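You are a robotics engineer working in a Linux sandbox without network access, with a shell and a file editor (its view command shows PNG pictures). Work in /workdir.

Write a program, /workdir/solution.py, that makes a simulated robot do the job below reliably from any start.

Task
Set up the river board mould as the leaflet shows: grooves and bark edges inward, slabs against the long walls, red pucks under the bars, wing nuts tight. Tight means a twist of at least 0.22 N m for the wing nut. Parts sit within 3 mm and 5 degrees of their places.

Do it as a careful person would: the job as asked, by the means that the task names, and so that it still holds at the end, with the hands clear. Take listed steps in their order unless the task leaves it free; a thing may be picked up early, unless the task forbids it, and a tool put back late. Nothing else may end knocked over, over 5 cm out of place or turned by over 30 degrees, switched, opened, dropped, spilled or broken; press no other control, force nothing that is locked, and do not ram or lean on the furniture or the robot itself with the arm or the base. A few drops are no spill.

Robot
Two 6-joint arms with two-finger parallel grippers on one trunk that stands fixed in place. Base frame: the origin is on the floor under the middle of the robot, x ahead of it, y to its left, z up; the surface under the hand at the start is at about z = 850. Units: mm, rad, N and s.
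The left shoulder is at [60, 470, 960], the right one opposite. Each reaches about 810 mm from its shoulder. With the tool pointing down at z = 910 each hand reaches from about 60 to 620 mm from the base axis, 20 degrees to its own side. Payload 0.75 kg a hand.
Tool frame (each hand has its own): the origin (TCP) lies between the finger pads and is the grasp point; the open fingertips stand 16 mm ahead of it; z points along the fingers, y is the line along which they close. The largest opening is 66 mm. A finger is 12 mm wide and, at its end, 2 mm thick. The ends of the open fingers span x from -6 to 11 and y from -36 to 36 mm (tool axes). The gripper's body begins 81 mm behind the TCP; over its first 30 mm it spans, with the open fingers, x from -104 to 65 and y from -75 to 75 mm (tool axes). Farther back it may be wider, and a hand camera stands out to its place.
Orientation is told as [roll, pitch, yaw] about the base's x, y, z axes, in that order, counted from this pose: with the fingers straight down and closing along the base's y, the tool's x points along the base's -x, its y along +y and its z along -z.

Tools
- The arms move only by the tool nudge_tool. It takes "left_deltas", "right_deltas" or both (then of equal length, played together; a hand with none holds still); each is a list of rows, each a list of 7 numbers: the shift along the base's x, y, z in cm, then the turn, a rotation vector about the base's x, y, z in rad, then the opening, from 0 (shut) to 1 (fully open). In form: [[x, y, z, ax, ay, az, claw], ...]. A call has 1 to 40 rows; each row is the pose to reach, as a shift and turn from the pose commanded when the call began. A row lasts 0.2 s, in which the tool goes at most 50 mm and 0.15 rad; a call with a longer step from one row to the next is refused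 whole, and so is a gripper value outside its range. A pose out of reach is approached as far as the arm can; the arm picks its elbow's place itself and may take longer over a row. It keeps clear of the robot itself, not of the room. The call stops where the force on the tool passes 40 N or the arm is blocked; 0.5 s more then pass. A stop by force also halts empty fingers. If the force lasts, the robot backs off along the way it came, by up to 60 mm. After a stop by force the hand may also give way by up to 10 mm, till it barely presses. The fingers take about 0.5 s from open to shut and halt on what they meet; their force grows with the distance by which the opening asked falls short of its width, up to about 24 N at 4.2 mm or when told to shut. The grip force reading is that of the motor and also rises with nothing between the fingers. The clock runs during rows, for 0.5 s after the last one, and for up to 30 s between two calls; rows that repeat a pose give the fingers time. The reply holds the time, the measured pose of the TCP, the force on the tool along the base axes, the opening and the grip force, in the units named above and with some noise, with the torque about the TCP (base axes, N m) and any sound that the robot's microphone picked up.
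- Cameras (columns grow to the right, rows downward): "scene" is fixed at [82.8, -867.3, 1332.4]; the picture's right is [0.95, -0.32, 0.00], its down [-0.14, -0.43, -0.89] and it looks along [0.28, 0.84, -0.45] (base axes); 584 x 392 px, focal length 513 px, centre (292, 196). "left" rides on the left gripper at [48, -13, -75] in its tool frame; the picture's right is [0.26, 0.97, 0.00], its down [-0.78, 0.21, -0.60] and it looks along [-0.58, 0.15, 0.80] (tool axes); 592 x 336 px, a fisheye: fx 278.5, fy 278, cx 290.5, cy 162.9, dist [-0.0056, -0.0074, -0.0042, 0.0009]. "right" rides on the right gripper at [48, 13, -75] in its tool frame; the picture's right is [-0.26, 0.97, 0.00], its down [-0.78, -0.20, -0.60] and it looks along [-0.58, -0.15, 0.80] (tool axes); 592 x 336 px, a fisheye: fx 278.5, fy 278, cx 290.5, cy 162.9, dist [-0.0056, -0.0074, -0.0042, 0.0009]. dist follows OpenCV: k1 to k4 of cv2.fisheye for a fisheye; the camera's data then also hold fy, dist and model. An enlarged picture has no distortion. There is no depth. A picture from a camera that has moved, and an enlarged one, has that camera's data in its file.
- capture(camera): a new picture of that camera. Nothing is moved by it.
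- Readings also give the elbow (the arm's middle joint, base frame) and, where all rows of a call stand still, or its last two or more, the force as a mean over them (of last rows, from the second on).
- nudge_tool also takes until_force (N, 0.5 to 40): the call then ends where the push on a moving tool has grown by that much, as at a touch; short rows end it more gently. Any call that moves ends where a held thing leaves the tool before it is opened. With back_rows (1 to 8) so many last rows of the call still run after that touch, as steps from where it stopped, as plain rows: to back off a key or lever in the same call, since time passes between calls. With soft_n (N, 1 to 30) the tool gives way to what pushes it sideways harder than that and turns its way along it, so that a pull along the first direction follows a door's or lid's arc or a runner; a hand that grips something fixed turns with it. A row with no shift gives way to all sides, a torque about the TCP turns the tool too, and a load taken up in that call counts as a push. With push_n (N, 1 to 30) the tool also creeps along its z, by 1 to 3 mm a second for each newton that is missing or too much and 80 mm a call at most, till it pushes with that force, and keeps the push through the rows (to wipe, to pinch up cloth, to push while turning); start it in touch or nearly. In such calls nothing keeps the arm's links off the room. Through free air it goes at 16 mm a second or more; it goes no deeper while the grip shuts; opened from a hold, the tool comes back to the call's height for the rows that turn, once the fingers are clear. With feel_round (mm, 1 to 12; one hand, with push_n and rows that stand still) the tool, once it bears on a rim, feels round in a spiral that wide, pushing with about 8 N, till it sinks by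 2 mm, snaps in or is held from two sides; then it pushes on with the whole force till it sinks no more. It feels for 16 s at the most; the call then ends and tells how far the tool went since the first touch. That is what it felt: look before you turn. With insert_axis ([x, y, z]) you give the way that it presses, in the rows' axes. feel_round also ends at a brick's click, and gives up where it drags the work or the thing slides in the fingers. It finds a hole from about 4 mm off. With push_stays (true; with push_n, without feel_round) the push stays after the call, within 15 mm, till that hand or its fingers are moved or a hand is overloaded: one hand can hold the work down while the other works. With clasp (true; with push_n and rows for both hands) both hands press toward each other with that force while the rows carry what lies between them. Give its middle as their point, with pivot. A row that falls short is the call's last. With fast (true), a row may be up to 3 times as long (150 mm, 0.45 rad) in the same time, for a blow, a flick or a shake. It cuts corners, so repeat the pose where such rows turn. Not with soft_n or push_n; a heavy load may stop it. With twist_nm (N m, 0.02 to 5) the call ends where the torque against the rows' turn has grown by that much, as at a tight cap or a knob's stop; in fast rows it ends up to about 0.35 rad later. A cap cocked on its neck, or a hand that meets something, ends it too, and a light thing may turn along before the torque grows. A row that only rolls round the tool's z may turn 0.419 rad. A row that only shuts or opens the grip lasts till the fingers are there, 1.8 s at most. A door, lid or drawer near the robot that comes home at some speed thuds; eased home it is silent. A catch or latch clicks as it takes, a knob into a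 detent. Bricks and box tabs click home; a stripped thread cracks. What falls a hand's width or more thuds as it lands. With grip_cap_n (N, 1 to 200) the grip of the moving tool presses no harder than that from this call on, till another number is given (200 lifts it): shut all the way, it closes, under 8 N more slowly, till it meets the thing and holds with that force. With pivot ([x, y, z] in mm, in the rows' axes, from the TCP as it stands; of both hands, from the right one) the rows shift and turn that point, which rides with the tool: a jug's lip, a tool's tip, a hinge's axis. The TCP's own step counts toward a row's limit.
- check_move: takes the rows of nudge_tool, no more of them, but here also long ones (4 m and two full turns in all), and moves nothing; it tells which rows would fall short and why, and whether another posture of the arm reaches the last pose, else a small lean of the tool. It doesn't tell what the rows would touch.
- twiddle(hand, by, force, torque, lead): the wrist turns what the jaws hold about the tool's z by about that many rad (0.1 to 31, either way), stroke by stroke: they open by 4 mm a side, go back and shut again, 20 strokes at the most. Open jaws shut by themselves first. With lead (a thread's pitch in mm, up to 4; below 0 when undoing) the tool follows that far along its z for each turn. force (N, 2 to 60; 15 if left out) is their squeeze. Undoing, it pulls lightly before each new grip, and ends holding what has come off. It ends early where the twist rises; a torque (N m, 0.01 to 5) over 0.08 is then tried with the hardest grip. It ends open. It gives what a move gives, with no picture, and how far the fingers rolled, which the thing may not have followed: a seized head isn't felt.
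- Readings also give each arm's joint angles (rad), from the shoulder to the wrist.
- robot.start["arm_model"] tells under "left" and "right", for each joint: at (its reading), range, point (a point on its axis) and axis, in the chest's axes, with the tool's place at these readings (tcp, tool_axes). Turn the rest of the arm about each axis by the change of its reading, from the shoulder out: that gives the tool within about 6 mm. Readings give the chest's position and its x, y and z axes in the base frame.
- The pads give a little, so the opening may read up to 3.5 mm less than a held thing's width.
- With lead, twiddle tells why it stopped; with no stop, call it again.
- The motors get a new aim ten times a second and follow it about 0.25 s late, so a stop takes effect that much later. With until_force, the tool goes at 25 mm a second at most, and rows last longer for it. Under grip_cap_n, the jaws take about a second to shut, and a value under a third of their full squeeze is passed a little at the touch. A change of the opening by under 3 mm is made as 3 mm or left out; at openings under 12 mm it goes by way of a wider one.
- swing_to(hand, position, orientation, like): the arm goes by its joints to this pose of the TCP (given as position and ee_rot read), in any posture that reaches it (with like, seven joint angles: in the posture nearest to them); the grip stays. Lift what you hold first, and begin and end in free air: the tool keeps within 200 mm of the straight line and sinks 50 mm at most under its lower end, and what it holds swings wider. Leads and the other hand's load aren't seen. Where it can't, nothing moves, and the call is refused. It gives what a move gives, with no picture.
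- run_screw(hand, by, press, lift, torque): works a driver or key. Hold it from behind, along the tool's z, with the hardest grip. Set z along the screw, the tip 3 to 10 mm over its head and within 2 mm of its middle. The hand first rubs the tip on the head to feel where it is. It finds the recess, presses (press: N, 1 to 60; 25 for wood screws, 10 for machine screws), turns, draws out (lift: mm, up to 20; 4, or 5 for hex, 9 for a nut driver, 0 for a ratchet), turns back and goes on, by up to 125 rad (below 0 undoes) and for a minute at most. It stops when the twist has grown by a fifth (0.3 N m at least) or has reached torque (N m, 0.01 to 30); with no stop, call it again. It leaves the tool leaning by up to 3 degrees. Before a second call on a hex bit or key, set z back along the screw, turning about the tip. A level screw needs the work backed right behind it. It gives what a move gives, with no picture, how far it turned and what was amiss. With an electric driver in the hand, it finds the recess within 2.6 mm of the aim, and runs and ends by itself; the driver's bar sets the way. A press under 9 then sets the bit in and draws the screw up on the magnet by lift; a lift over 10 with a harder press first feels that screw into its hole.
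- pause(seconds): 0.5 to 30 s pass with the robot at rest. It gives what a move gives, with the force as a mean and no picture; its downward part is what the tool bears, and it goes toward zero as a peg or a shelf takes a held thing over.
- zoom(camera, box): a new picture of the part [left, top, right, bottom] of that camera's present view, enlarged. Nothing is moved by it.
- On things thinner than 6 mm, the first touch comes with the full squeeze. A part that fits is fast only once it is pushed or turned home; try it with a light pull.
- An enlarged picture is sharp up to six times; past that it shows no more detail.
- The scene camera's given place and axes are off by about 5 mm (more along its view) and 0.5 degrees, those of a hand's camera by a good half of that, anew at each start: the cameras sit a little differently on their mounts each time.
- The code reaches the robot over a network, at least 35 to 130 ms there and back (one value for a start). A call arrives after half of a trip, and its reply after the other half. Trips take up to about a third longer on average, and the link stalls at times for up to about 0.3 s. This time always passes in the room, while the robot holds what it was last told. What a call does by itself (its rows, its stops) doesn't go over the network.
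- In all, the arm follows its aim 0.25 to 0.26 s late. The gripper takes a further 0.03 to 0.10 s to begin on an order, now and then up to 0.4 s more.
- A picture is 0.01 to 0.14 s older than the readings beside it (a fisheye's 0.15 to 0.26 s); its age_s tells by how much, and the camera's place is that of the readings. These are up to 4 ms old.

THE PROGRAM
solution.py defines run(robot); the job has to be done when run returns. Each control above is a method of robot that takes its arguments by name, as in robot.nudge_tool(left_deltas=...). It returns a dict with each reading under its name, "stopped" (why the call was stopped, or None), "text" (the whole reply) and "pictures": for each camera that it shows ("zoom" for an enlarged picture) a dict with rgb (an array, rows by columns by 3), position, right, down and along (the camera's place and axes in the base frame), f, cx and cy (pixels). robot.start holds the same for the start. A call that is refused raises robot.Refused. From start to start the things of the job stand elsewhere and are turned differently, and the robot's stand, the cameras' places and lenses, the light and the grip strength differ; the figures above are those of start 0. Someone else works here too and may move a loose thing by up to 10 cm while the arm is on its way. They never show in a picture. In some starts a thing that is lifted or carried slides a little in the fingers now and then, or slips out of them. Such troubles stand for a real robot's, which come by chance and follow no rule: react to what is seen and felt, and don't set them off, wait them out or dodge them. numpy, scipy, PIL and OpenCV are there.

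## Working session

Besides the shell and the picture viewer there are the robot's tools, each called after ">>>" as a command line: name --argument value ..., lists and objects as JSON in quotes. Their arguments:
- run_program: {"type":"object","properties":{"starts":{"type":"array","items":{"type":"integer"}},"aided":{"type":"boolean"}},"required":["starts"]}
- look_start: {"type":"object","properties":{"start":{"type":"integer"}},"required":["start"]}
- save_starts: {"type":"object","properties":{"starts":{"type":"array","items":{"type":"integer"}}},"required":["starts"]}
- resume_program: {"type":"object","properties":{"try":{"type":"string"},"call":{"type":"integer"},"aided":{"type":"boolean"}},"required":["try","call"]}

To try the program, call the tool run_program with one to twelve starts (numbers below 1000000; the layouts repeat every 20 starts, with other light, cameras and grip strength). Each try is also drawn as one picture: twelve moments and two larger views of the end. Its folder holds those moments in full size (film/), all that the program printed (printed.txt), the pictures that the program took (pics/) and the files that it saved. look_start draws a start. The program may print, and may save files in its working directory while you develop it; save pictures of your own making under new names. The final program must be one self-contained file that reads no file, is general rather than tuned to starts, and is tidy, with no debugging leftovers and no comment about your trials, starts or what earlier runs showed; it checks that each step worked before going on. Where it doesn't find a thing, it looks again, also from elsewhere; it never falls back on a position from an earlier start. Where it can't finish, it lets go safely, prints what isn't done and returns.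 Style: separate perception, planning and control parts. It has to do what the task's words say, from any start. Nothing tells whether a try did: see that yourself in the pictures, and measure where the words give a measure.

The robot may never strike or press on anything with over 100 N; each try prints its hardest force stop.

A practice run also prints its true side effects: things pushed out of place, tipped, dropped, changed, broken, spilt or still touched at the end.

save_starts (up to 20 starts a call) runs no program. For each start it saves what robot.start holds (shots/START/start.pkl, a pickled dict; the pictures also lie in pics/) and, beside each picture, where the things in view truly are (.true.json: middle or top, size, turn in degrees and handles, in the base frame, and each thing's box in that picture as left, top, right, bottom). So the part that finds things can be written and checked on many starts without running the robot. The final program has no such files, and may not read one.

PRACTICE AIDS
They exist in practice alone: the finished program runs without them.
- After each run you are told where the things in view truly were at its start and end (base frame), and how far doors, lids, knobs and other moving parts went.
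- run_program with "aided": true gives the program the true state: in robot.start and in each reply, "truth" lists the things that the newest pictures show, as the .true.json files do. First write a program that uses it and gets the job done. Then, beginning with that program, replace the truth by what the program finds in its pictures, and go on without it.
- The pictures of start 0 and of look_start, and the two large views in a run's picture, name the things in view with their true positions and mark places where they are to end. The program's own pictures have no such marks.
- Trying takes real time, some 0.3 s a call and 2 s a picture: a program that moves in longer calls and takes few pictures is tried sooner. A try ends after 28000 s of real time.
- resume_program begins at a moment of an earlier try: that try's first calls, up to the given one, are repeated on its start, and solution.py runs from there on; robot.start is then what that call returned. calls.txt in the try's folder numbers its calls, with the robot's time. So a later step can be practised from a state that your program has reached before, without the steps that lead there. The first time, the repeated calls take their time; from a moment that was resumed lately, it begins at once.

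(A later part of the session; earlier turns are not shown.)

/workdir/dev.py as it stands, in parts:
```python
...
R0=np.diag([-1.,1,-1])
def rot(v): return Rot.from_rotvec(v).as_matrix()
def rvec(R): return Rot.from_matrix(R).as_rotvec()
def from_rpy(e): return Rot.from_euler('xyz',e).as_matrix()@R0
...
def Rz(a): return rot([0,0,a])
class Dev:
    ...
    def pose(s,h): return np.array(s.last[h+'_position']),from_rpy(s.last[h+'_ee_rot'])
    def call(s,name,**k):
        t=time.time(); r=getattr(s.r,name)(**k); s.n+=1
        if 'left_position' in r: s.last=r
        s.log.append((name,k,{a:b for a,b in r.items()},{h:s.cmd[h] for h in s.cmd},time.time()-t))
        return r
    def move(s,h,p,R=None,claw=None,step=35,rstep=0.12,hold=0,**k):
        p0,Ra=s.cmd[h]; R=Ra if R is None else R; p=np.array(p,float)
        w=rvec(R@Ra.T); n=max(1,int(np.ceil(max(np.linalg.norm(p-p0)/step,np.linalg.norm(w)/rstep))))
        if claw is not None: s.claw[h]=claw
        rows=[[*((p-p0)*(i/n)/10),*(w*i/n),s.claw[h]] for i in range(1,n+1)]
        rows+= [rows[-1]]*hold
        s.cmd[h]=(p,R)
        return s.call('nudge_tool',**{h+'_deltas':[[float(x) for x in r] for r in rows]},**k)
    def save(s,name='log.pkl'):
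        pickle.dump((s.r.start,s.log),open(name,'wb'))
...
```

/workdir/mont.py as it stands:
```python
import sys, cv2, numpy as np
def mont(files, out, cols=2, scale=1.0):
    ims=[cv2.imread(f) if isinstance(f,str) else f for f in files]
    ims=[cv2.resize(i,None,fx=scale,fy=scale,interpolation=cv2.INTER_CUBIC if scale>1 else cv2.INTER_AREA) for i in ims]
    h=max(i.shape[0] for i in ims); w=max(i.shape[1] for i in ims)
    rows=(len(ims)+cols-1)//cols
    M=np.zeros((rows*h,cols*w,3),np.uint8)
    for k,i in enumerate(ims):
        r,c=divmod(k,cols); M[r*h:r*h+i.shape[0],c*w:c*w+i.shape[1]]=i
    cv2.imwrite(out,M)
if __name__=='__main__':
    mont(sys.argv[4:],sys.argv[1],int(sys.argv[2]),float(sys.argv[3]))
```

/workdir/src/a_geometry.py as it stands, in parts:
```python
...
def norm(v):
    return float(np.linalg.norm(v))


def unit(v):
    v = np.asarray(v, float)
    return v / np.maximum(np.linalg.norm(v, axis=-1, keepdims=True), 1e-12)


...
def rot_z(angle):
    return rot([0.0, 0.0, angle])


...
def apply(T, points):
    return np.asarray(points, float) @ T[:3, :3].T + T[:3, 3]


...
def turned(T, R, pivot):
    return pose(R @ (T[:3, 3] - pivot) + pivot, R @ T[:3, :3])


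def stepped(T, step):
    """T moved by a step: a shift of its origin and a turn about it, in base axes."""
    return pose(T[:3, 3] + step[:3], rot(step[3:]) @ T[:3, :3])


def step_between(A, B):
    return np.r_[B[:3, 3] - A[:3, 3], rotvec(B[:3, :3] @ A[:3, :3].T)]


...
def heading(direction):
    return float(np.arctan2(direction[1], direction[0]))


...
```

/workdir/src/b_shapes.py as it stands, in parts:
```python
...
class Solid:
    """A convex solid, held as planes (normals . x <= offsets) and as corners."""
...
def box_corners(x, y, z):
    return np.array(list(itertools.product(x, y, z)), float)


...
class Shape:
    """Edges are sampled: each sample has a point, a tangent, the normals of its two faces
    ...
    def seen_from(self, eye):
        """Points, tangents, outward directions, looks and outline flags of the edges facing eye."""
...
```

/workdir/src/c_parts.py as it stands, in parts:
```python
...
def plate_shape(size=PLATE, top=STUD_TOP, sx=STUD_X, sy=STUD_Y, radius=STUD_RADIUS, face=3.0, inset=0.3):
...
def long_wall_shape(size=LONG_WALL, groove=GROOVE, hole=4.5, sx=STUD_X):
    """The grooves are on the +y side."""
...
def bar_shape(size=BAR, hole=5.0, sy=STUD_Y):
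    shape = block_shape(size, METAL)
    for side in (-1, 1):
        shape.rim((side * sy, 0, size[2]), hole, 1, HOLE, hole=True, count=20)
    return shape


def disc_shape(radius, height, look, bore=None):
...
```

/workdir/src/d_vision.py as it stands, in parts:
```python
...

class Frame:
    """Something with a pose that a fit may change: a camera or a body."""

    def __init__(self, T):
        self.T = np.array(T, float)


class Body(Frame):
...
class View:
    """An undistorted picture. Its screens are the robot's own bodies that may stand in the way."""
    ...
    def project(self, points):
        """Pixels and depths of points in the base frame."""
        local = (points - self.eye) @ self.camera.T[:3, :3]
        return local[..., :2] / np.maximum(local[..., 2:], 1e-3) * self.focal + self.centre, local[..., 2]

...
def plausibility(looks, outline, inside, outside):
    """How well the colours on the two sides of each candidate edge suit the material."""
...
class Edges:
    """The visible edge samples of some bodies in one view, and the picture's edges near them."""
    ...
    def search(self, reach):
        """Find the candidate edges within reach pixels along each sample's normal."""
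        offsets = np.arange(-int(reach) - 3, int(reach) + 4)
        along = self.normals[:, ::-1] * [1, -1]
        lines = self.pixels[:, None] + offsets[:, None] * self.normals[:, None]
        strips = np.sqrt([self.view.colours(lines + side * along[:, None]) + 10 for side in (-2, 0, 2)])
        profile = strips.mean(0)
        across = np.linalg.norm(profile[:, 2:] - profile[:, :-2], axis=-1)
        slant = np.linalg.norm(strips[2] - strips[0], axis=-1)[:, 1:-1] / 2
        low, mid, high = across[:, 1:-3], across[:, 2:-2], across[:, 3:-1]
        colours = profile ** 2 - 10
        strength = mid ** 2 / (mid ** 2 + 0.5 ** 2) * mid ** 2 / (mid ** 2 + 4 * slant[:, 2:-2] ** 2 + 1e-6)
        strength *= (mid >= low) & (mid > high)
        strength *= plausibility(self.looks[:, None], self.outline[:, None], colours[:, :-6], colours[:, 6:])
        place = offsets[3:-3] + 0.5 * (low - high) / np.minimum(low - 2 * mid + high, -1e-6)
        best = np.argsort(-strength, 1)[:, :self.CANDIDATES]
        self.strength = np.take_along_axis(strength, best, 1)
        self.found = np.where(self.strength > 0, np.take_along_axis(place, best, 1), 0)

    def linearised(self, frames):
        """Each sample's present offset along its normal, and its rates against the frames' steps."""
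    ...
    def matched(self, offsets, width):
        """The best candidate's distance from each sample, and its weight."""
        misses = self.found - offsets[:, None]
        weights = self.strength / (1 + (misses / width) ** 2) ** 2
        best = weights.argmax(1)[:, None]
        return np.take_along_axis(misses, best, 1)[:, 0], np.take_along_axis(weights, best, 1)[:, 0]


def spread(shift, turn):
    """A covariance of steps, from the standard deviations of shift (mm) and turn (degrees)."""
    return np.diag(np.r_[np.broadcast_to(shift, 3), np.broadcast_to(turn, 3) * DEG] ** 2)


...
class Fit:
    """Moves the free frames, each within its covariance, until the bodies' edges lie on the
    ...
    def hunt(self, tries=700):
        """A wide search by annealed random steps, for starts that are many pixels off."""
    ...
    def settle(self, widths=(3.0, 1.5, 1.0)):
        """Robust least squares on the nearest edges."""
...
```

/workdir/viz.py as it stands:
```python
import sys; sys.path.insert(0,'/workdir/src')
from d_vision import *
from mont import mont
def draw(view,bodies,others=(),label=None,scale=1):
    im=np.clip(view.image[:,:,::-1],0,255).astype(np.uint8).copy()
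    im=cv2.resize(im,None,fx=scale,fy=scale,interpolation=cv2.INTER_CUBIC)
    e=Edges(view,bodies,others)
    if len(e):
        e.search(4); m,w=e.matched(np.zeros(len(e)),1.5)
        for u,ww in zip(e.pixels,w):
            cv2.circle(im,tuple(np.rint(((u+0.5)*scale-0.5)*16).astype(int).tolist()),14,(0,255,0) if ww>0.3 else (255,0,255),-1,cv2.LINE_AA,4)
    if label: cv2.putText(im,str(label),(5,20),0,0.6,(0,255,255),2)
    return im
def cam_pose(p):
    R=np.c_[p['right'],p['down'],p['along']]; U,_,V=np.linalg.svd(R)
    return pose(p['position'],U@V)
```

View /workdir/tmp/a.png

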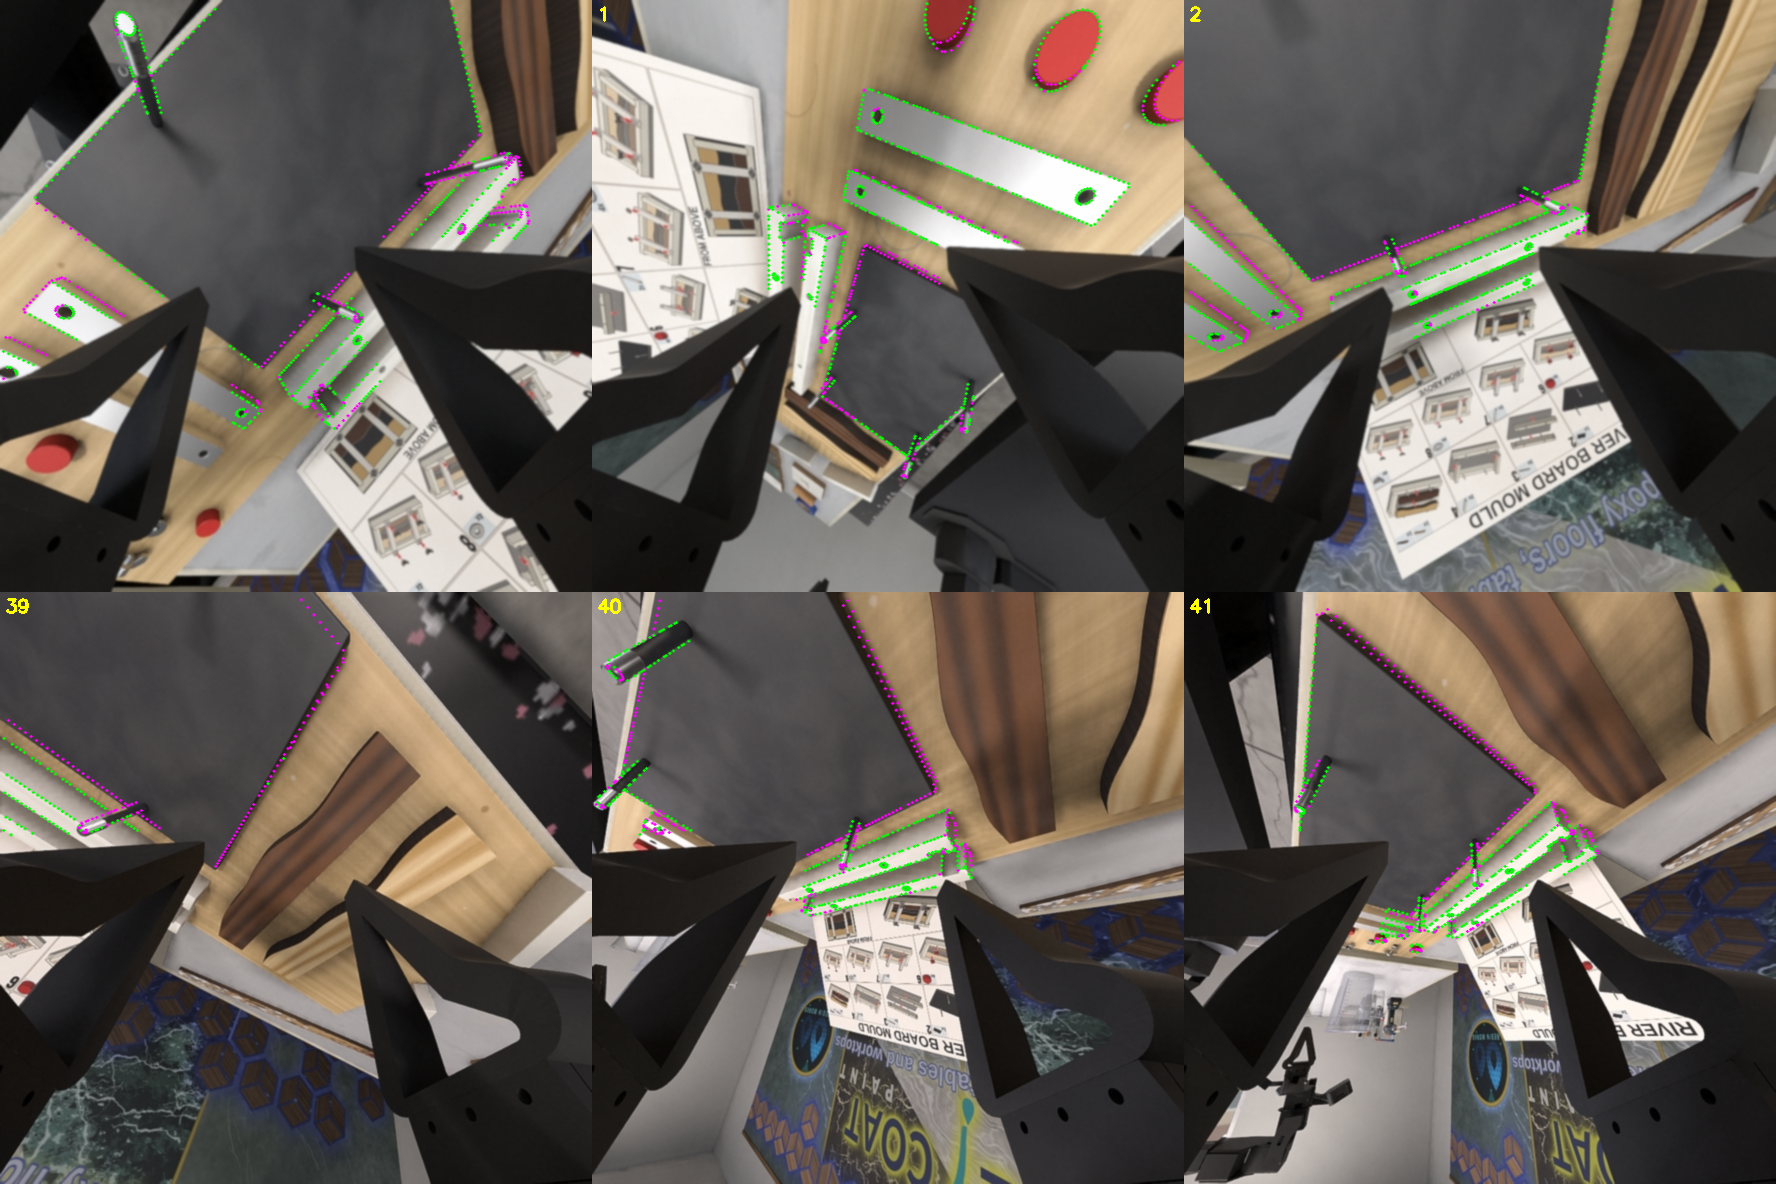

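```bash
cd /workdir; cat > ba.py <<'E'
import sys; sys.path.insert(0,'/workdir')
from viz import *
from scipy.spatial import cKDTree
def shape_ba(views,bodies,makers,params,free,widths=(4,3,2,1.5,1,1,0.8),psig=5.0,others=()):
    """makers: body->function(params)->Shape"""
    names=list(params); frames=list(free); n=6*len(frames); prior=[f.T.copy() for f in frames]; p0=dict(params)
    K=np.zeros((n+len(names),)*2)
    for i,f in enumerate(frames): K[6*i:6*i+6,6*i:6*i+6]=np.linalg.inv(free[f])
    K[n:,n:]=np.eye(len(names))/psig**2
    for width in widths:
        for b,m in makers.items(): b.shape=m(params)
        pert={b:[m({**params,k:params[k]+0.01}) for k in names] for b,m in makers.items()}
        E=[]
        for v in views:
            e=Edges(v,bodies,others,4.0)
            if not len(e): continue
            e.search(max(4,2.5*width)); off,J=e.linearised(frames); Js=np.zeros((len(e),len(names)))
            for bi,b in enumerate(bodies):
                m=e.owner==bi
                if b not in makers or not m.any(): continue
                eye=apply(inv(b.T),v.eye)
                for k,s in enumerate(pert[b]):
                    q=s.seen_from(eye)[:,:3]; d,j=cKDTree(q).query(e.local[m])
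                    du=((v.project(apply(b.T,q[j]))[0]-e.pixels[m])*e.normals[m]).sum(1)/0.01
                    Js[m,k]=np.where(d<0.05,du,0)
            E.append((e,np.c_[J,Js]))
        x=np.zeros(len(K)); s0=np.r_[np.concatenate([step_between(T,f.T) for T,f in zip(prior,frames)]),[params[k]-p0[k] for k in names]]
        for it in range(6):
            H=K.copy(); g=-K@(s0+x); tot=0;cnt=0
            for e,J in E:
                m,w=e.matched(J@x,width); tot+=w.sum();cnt+=len(w); w=w/(2*width)**2
                c=np.flatnonzero(np.abs(J).sum(0)>0); Jc=J[:,c]
                H[np.ix_(c,c)]+=Jc.T@(Jc*w[:,None]); g[c]+=Jc.T@(w*m)
            x+=np.linalg.solve(H,g)
        for i,f in enumerate(frames): f.T=stepped(f.T,x[6*i:6*i+6])
        for k,dx in zip(names,x[n:]): params[k]+=dx
        print(width,round(tot/cnt,3),' '.join(f'{k}={v:.2f}' for k,v in params.items()))
    for b,m in makers.items(): b.shape=m(params)
    print('sd',' '.join(f'{k}={v:.2f}' for k,v in zip(names,np.sqrt(np.diag(np.linalg.inv(H)))[n:])))
def rough_fingers(T,w):
    s=Shape(1)
    for sg in (-1,1):
        s.solids.append(Solid(np.array([[x,sg*(y+w/2),z] for x,y,z in [(-6,0,17),(11,0,17),(-6,3,17),(11,3,17),(-42,0,-45),(22,0,-45),(-42,26,-45),(22,26,-45),(-42,0,-85),(22,0,-85),(-42,26,-85),(22,26,-85)]])))
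    s.solids.append(Solid(box_corners((-45,20),(-75,75),(-120,-80))))
    return Body('f',s,T,2)
E
cat > tmp/f2.py <<'E'
import sys; sys.path.insert(0,'/workdir')
from ba import *
import pickle,json,glob
from dev import from_rpy
M=pose([377.8,25.7,874],rot_z(-96*DEG))
def at(x,y,yaw,z=862): return pose([x,y,z],rot_z(yaw*DEG))
B=[Body('plate',plate_shape(),M),Body('w1',long_wall_shape(),at(527,10,-96)),Body('w2',long_wall_shape(),at(586.4,3.8,84)),
 Body('b1',bar_shape(),at(390,-199,-6)),Body('b2',bar_shape(),at(384,-259,-6))]
for x,y in ((283,-309),(353,-316),(433,-328),(546,-366)): B.append(Body('p',disc_shape(15,15,RED),at(x,y,0)))
for x,y in ((278,-361),(347,-368),(417,-375),(487,-383)): B.append(Body('wa',disc_shape(12,2,METAL,4.2),at(x,y,0,870)))
cal=pickle.load(open('tmp/cal0.pkl','rb')); V=[];free={};keep=[]
for h,r,p,C,sup in cal:
    if sup[0]<0.6: continue
    T=pose(r[h+'_position'],from_rpy(r[h+'_ee_rot'])); cam=Frame(C)
    V.append(View(p,cam,[rough_fingers(C@inv(cam_pose(p))@T,66)])); free[cam]=spread(5,2); keep.append((h,r,p,cam))
scene=None
for i in (6,7,9,10):
    p={k:(np.array(v) if isinstance(v,list) else v) for k,v in json.load(open(f'runs/002_start0/pics/{i:03d}_zoom.json')).items()}
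    p['rgb']=cv2.imread(f'runs/002_start0/pics/{i:03d}_zoom.png')[:,:,::-1]
    scene=scene or Frame(cam_pose(p)); V.append(View(p,scene))
C0=scene.T.copy()
f=Fit(V[-4:],B,{scene:spread(5,0.5)}).hunt(); Fit(V[-4:],B,{scene:spread(2,0.2)}).hunt().settle(); free[scene]=spread(5,0.5)
for b in B[1:]: free[b]=spread([0.4,0.4,0.02],[0.005,0.005,0.2])
free[B[0]]=spread([3,3,3],[0.005,0.005,0.5])
P=dict(L=344,W=208,H=12,top=76,sx=80,sy=87.5,r=4,face=3,ga=139.5,gb=160.5,gd=7,hole=4.5,wx=80,wl=340,ww=25,wh=40,bh=5,by=87.5,bl=210,bw=28,bz=16,pr=15,ph=15,wr=12,wb=4.2,wz=2)
mk={B[0]:lambda p:plate_shape((p['L'],p['W'],p['H']),p['top'],p['sx'],p['sy'],p['r'],p['face'])}
for b in B[1:3]: mk[b]=lambda p:long_wall_shape((p['wl'],p['ww'],p['wh']),(p['ga'],p['gb'],p['gd']),p['hole'],p['wx'])
for b in B[3:5]: mk[b]=lambda p:bar_shape((p['bl'],p['bw'],p['bz']),p['bh'],p['by'])
for b in B[5:9]: mk[b]=lambda p:disc_shape(p['pr'],p['ph'],RED)
for b in B[9:]: mk[b]=lambda p:disc_shape(p['wr'],p['wz'],METAL,p['wb'])
shape_ba(V,B,mk,P,free,widths=(5,5,4,3,3,2,2,1.5,1,1,0.8))
for b in B: print(b.name,b.at.round(2),round(heading(b.T[:3,0])/DEG,2))
print(step_between(C0,scene.T))
mont([draw(v,B) for v in (V[0],V[1],V[-6],V[-1],V[-2],V[-4])],'tmp/a.png',3,1)
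pickle.dump([(h,r,p,c.T) for h,r,p,c in keep],open('tmp/cal1.pkl','wb'))
pickle.dump([(b.name,b.T) for b in B],open('tmp/world0.pkl','wb'))
E
rm -f tmp/a.png; time python3 tmp/f2.py | tail -22
```

```text
2 0.696 L=339.54 W=209.35 H=13.44 top=74.81 sx=79.99 sy=87.52 r=3.57 face=2.88 ga=139.82 gb=160.33 gd=6.37 hole=4.08 wx=80.00 wl=339.86 ww=25.53 wh=40.05 bh=4.25 by=87.50 bl=209.90 bw=27.98 bz=15.16 pr=14.71 ph=13.42 wr=11.58 wb=4.38 wz=1.33
2 0.697 L=339.54 W=209.34 H=13.44 top=74.80 sx=80.00 sy=87.51 r=3.57 face=2.88 ga=139.82 gb=160.34 gd=6.37 hole=4.09 wx=80.01 wl=339.85 ww=25.53 wh=40.05 bh=4.25 by=87.50 bl=209.89 bw=27.98 bz=15.17 pr=14.71 ph=13.41 wr=11.57 wb=4.38 wz=1.33
1.5 0.672 L=339.52 W=209.36 H=13.41 top=74.79 sx=79.99 sy=87.54 r=3.60 face=2.88 ga=139.80 gb=160.33 gd=6.38 hole=4.09 wx=80.00 wl=339.81 ww=25.52 wh=40.04 bh=4.24 by=87.50 bl=209.89 bw=27.99 bz=15.17 pr=14.71 ph=13.40 wr=11.55 wb=4.39 wz=1.34
1 0.629 L=339.54 W=209.40 H=13.35 top=74.78 sx=80.00 sy=87.57 r=3.64 face=2.89 ga=139.78 gb=160.35 gd=6.38 hole=4.08 wx=80.01 wl=339.80 ww=25.52 wh=39.99 bh=4.23 by=87.50 bl=209.90 bw=28.01 bz=15.15 pr=14.73 ph=13.35 wr=11.51 wb=4.40 wz=1.34
1 0.63 L=339.52 W=209.40 H=13.35 top=74.78 sx=80.00 sy=87.57 r=3.64 face=2.89 ga=139.77 gb=160.34 gd=6.39 hole=4.07 wx=80.00 wl=339.79 ww=25.51 wh=39.99 bh=4.23 by=87.50 bl=209.91 bw=28.01 bz=15.15 pr=14.73 ph=13.35 wr=11.51 wb=4.41 wz=1.36
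0.8 0.602 L=339.52 W=209.42 H=13.32 top=74.77 sx=80.00 sy=87.58 r=3.66 face=2.90 ga=139.76 gb=160.34 gd=6.39 hole=4.07 wx=80.00 wl=339.77 ww=25.51 wh=39.96 bh=4.23 by=87.50 bl=209.91 bw=28.01 bz=15.15 pr=14.73 ph=13.34 wr=11.48 wb=4.41 wz=1.39
sd L=0.30 W=0.19 H=0.19 top=0.17 sx=0.11 sy=0.08 r=0.03 face=0.07 ga=0.19 gb=0.19 gd=0.14 hole=0.08 wx=0.13 wl=0.31 ww=0.07 wh=0.09 bh=0.05 by=0.10 bl=0.22 bw=0.05 bz=0.10 pr=0.04 ph=0.13 wr=0.06 wb=0.08 wz=0.13
plate [378.12  25.64 877.7 ] -95.9
w1 [526.96  10.03 862.  ] -95.94
w2 [586.52   3.78 862.  ] 84.11
b1 [ 389.96 -198.93  862.  ] -5.86
b2 [ 383.76 -258.63  862.  ] -5.86
p [ 283.15 -308.6   862.  ] 0.0
p [ 352.85 -315.76  862.  ] 0.0
p [ 433.12 -328.03  862.  ] 0.0
p [ 546.05 -366.18  862.  ] 0.0
wa [ 277.77 -361.18  870.  ] -0.0
wa [ 347.28 -368.36  870.  ] -0.0
wa [ 417.03 -375.38  870.  ] -0.0
wa [ 486.72 -382.69  870.  ] 0.0
[-6.82460432e+00 -1.17506958e+01  7.75341122e+00  3.93974011e-03
 -3.10591682e-03 -9.01986444e-03]
real	1m7.276s
user	1m12.963s
sys	0m0.689s
```

View /workdir/tmp/a.png

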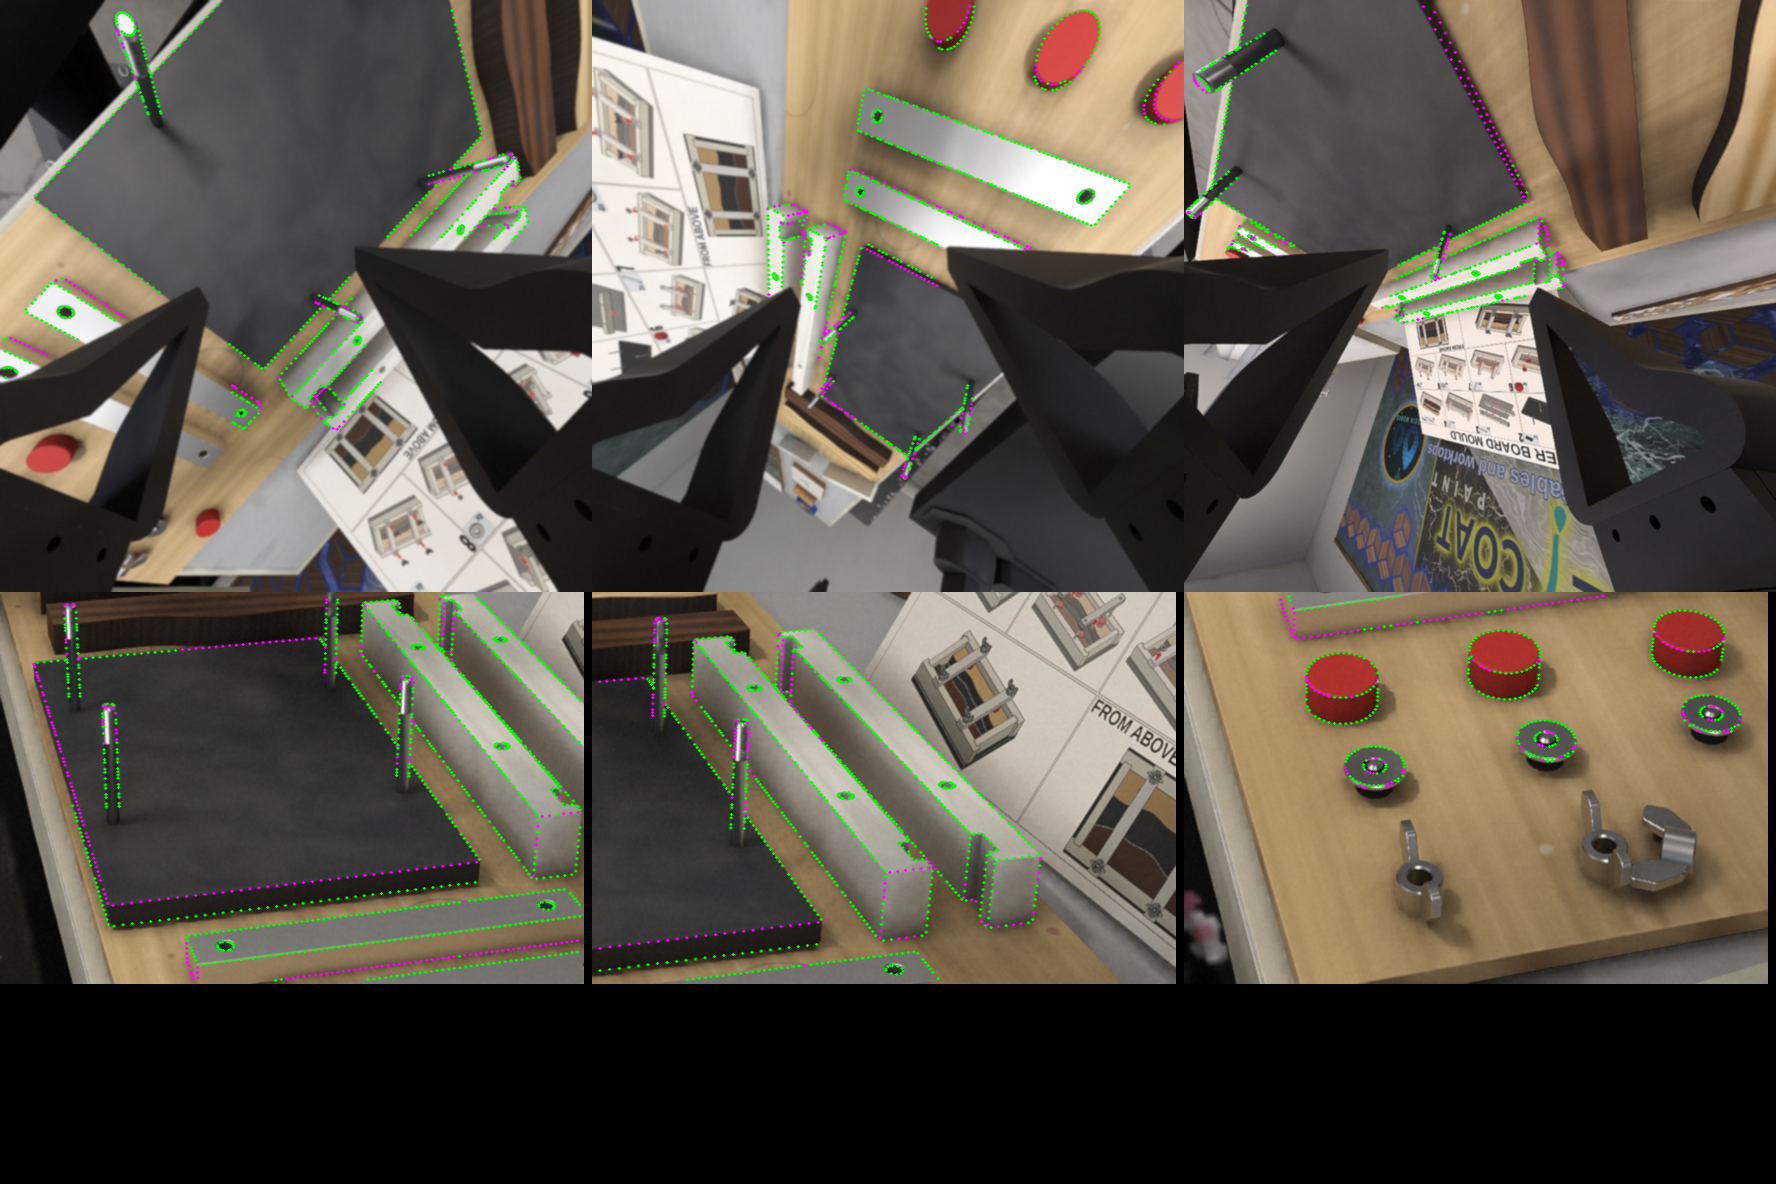

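```bash
cd /workdir; python3 - <<'E'
s=open('src/d_vision.py').read()
old=s[s.index("        strips = np.sqrt("):s.index("        best = np.argsort(-strength")]
new='''        strips = np.array([self.view.colours(lines + side * along[:, None]) for side in (-2, 0, 2)])
        colours = strips.mean(0)
        light = colours ** GAMMA
        across = np.linalg.norm(light[:, 2:] - light[:, :-2], axis=-1)
        low, mid, high = across[:, 1:-3], across[:, 2:-2], across[:, 3:-1]
        step = np.linalg.norm(np.sqrt(colours[:, 4:-2] + 10) - np.sqrt(colours[:, 2:-4] + 10), axis=-1) ** 2
        slant = np.linalg.norm(np.sqrt(strips[2] + 10) - np.sqrt(strips[0] + 10), axis=-1)[:, 3:-3] ** 2
        strength = step / (step + 0.25) * step / (step + slant + 1e-6) * ((mid >= low) & (mid > high))
        strength *= plausibility(self.looks[:, None], self.outline[:, None], colours[:, :-6], colours[:, 6:])
        place = offsets[3:-3] + 0.5 * (low - high) / np.minimum(low - 2 * mid + high, -1e-6)
'''
s=s.replace(old,new).replace("class Frame:","GAMMA = 1.0\n\n\nclass Frame:")
open('src/d_vision.py','w').write(s)
s=open('tmp/f2.py').read()
s=s.replace("import pickle,json,glob","import pickle,json,glob,d_vision\nd_vision.GAMMA=float(sys.argv[1])").replace("M=pose([377.8,25.7,874],rot_z(-96*DEG))","M=pose([378.1,25.65,877.7],rot_z(-95.9*DEG))").replace("cal0.pkl","cal1.pkl").replace("for h,r,p,C,sup in cal:\n    if sup[0]<0.6: continue","for h,r,p,C in cal:")
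s=s.replace("L=344,W=208,H=12,top=76","L=339.5,W=209.4,H=13.3,top=74.8").replace("widths=(5,5,4,3,3,2,2,1.5,1,1,0.8)","widths=(2,1.5,1,0.8)").replace("open('tmp/cal1.pkl','wb')","open('tmp/cal2.pkl','wb')").replace("Body('plate',plate_shape(),M)","Body('plate',plate_shape((339.5,209.4,13.3),74.8),M)")
open('tmp/f2.py','w').write(s)
E
(python3 tmp/f2.py 2.2 | sed -n '4p;6p' > tmp/o1) & python3 tmp/f2.py 1.0 | sed -n '4p;6p'; wait; cat tmp/o1
cat > src/e_arm.py <<'E'
from d_vision import *
# ======================================================================================
# Arm kinematics
# ======================================================================================

JOINTS = [0, 1, 3, 4, 5, 6]


def pose_from_readings(readings, hand):
    return pose(readings[hand + '_position'],
                Rotation.from_euler('xyz', readings[hand + '_ee_rot']).as_matrix() @ TOOL_DOWN)


class Chain:
    """The six moving joints of an arm, as screws in the base frame."""

    def __init__(self, start, hand):
        model = start['arm_model'][hand]
        chest = pose(start['chest position'], np.array(start['chest axes']).T)
        self.home = np.array(model['at'])[JOINTS]
        self.limits = np.array(model['range'])[JOINTS]
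        self.points = apply(chest, np.array(model['point'])[JOINTS])
        self.axes = unit(np.array(model['axis'])[JOINTS] @ chest[:3, :3].T)
        self.tool = chest @ pose(model['tcp'], Rotation.from_matrix(np.array(model['tool_axes']).T).as_matrix())

    def forward(self, angles):
        """The tool's pose, and each joint's point and axis."""
        T, points, axes = np.eye(4), [], []
        for point, axis, turn in zip(self.points, self.axes, angles - self.home):
            points.append(apply(T, point))
            axes.append(T[:3, :3] @ axis)
            T = T @ turned(np.eye(4), rot(axis * turn), point)
        return T @ self.tool, np.array(points), np.array(axes)

    def jacobian(self, angles):
        T, points, axes = self.forward(angles)
        return np.c_[np.cross(axes, T[:3, 3] - points), axes].T
E
cat > tmp/f3.py <<'E'
import sys; sys.path.insert(0,'/workdir')
from viz import *
from e_arm import *
import pickle
np.set_printoptions(precision=2,suppress=True,linewidth=160)
st,log=pickle.load(open('runs/006_start0/log.pkl','rb'))
cal=pickle.load(open('tmp/cal2.pkl','rb'))
allq={h:[np.array(l[2][h+'_joint angles'])[JOINTS] for l in log if h+'_joint angles' in l[2]] for h in ('left','right')}
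for hand in ('right','left'):
    ch=Chain(st,hand); rows=[]
    for h,r,p,C in cal:
        if h!=hand: continue
        q=np.array(r[h+'_joint angles'])[JOINTS]; T=pose_from_readings(r,h)
        F,pts,ax=ch.forward(q)
        e=step_between(T,C@inv(cam_pose(p))@T); J=ch.jacobian(q)
        i=[k for k,x in enumerate(allq[h]) if np.allclose(x,q)][0]; dq=q-allq[h][i-1]
        # gravity torques
        masses=[(0.8,(pts[1]+pts[2])/2,1),(0.8,(pts[2]+pts[4])/2,2),(0.9,(pts[4]+F[:3,3])/2,5)]
        tau=np.array([sum(m*9.81*np.cross(c-pts[j],[0,0,-1])@ax[j]/1000 for m,c,k in masses if k>=j) for j in range(6)])
        rows.append((q,T,e,J,np.sign(dq),tau,step_between(F,T)))
    print(hand,'fk err',np.abs(np.array([r[6] for r in rows])).max(0)*[1,1,1,57,57,57])
    Wt=np.array([1,1,1,200,200,200])
    def test(name,feat):
        A=np.vstack([feat(r)*Wt[:,None] for r in rows]); b=np.concatenate([r[2]*Wt for r in rows])
        w=np.ones(len(b))
        for _ in range(8):
            x=np.linalg.solve((A*w[:,None]).T@A+np.eye(A.shape[1])*0.02,A.T@(w*b)); res=b-A@x; w=1/(1+(res/0.7)**2)
        res=(res.reshape(-1,6)/Wt)*[1,1,1,57.3,57.3,57.3]
        print(name,'rms',np.sqrt((res**2).mean(0)),'med',np.median(abs(res),0)); print('   ',x); return res
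    def mount(r):
        R=r[1][:3,:3]; M=np.zeros((6,6)); M[:3,:3]=R; M[3:,3:]=R*DEG; return M
    test('off',lambda r:np.c_[r[3]*DEG,mount(r)])
    test('off+grav',lambda r:np.c_[r[3]*DEG,mount(r),(r[3]*r[5]*DEG)[:,1:5]])
    test('off+grav+dir',lambda r:np.c_[r[3]*DEG,mount(r),(r[3]*r[5]*DEG)[:,1:5],r[3]*r[4]*DEG])
    res=test('off+grav+sign+dir+base',lambda r:np.c_[r[3]*DEG,mount(r),(r[3]*r[5]*DEG)[:,1:5],(r[3]*np.tanh(r[5]/0.05)*DEG)[:,3:5],r[3]*r[4]*DEG,np.eye(6)[:,:3]])
    res=test('off+grav+scale+base',lambda r:np.c_[r[3]*DEG,mount(r),(r[3]*r[5]*DEG)[:,1:5],r[3]*r[0]*DEG,np.eye(6)[:,:3]])
E
python3 tmp/f3.py
```

```text
0.8 0.614 L=339.53 W=209.46 H=13.63 top=74.60 sx=80.01 sy=87.54 r=3.70 face=2.88 ga=139.64 gb=160.35 gd=6.39 hole=4.18 wx=79.98 wl=339.55 ww=25.34 wh=40.10 bh=4.43 by=87.47 bl=209.72 bw=27.85 bz=15.36 pr=14.76 ph=13.54 wr=11.47 wb=4.46 wz=1.50
plate [378.13  25.49 878.05] -95.9
0.8 0.607 L=339.89 W=209.68 H=14.35 top=74.40 sx=80.03 sy=87.49 r=3.82 face=2.82 ga=139.47 gb=160.47 gd=6.40 hole=4.43 wx=79.97 wl=339.31 ww=24.97 wh=40.46 bh=4.79 by=87.42 bl=209.42 bw=27.47 bz=15.86 pr=14.93 ph=13.78 wr=11.49 wb=4.63 wz=1.65
plate [378.11  25.44 878.79] -95.91
right fk err [0.51 0.64 0.88 0.2  0.1  0.15]
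off rms [0.89 0.78 1.05 0.15 0.2  0.12] med [0.7  0.57 0.8  0.09 0.13 0.04]
    [-0.79  0.68 -1.42  0.16  3.12 -0.71 -4.39  0.11  8.24  0.05 -0.08 -0.78]
off+grav rms [0.65 0.91 0.3  0.28 0.13 0.1 ] med [0.41 0.64 0.19 0.13 0.1  0.04]
    [-0.77  1.6  -2.47  0.07  2.99 -0.76 -4.1   0.26  6.88 -0.02 -0.13 -0.71 -0.12  0.24 -0.34  0.35]
off+grav+dir rms [0.63 0.88 0.26 0.27 0.13 0.11] med [0.44 0.69 0.2  0.15 0.06 0.03]
    [-0.79  1.56 -2.93  0.07  3.03 -0.84 -4.27  0.38  6.96 -0.02 -0.13 -0.64 -0.11  0.37 -0.28  0.21 -0.02 -0.02 -0.03  0.02 -0.09 -0.  ]
off+grav+sign+dir+base rms [0.38 0.18 0.19 0.05 0.07 0.04] med [0.21 0.13 0.15 0.03 0.05 0.04]
    [-0.03 -0.09 -0.45  0.    2.98 -0.31 -3.91  0.73  4.61  0.09 -0.2  -0.42  0.    0.07 -0.06  0.09  0.   -0.22 -0.02 -0.02 -0.02 -0.01 -0.02  0.    8.41  0.48
 -1.9 ]
off+grav+scale+base rms [0.37 0.21 0.23 0.04 0.07 0.03] med [0.2  0.17 0.16 0.03 0.04 0.02]
    [ 0.06  0.4  -0.92  0.    3.03 -0.3  -3.86  0.74  4.56  0.09 -0.2  -0.42 -0.09  0.17 -0.23 -0.25 -0.1   0.49 -0.01 -0.16 -0.14 -0.02  8.3   0.3  -1.92]
left fk err [0.41 0.6  0.64 0.12 0.11 0.15]
off rms [0.68 0.71 0.84 0.06 0.11 0.06] med [0.47 0.35 0.61 0.04 0.08 0.06]
    [ 1.16  0.66 -0.86 -3.61  1.07 -2.2  -2.    1.61  2.87  0.09  0.01  2.19]
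off+grav rms [0.69 0.67 0.35 0.09 0.14 0.06] med [0.41 0.45 0.29 0.07 0.12 0.05]
    [ 1.16  1.21 -1.69 -3.59  1.06 -2.25 -1.87  1.62  2.79  0.07 -0.    2.13 -0.09  0.2   0.02  0.04]
off+grav+dir rms [0.64 0.59 0.33 0.11 0.16 0.06] med [0.39 0.35 0.2  0.05 0.09 0.05]
    [ 1.17  1.15 -1.74 -3.64  0.98 -2.25 -1.6   1.58  2.48  0.09  0.03  2.1  -0.06  0.2  -0.34  0.18 -0.03 -0.02  0.03 -0.08 -0.01  0.01]
off+grav+sign+dir+base rms [0.21 0.24 0.29 0.04 0.11 0.04] med [0.15 0.13 0.14 0.03 0.06 0.02]
    [ 1.22 -0.24  0.82 -3.63  0.47 -2.13 -1.22  1.64  0.94  0.12 -0.03  2.19  0.01 -0.15  0.21 -0.   -0.01  0.43  0.   -0.03 -0.   -0.01 -0.01 -0.    4.42 -3.79
 -1.51]
off+grav+scale+base rms [0.18 0.25 0.29 0.05 0.1  0.04] med [0.14 0.15 0.16 0.03 0.04 0.02]
    [ 1.33  0.18  0.87 -3.6   0.79 -2.18 -1.21  1.59  0.88  0.1  -0.03  2.19 -0.04 -0.11  0.14  0.03 -0.18 -0.02 -0.17 -0.04 -0.02  0.01  3.86 -3.45 -0.8 ]
```

```bash
cd /workdir; sed -i 's/^GAMMA = 1.0/GAMMA = 2.0/' src/d_vision.py; cat > solution.py <<'E'
import sys,os,time
sys.path.insert(0,'/workdir')
from dev import *
np.set_printoptions(precision=2,suppress=True,linewidth=160)
def run(robot):
    d=Dev(robot); h='right'
    d.move('left',[330,420,1080])
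    P=np.array([400,-120,1010.]); R=Rz(0.3)@rot([0,-0.2,0])@R0
    def show(t,P,R):
        p,Rr=d.pose(h); print(t,round(d.last['clock'],1),p-P,rvec(Rr@R.T)*57.3,'cmd',d.cmd[h][0]-P,'F',d.last[h+'_force'])
    d.move(h,P,R); show('arrive',P,R)
    for t in (0.5,1,2,4): d.call('pause',seconds=t); show('pause',P,R)
    for k in range(8):
        p,Rr=d.pose(h); d.move(h,d.cmd[h][0]+P-p,R@Rr.T@d.cmd[h][1],hold=1); show('corr',P,R)
    for dp in ([1,0,0],[1,0,0],[0,1,0],[0,1,0],[-1,0,0],[0,-1,0],[0,0,-2],[0,0,-2],[0,0,2]):
        P=P+dp
        for k in range(3):
            p,Rr=d.pose(h); d.move(h,d.cmd[h][0]+P-p,R@Rr.T@d.cmd[h][1],hold=1); show(f'{dp}',P,R)
    for k in range(5):
        P=P+[0,0,-8]; d.move(h,d.cmd[h][0]+[0,0,-8],step=2); show('down',P,R)
    d.save()
E
```

```text
(no output)
```

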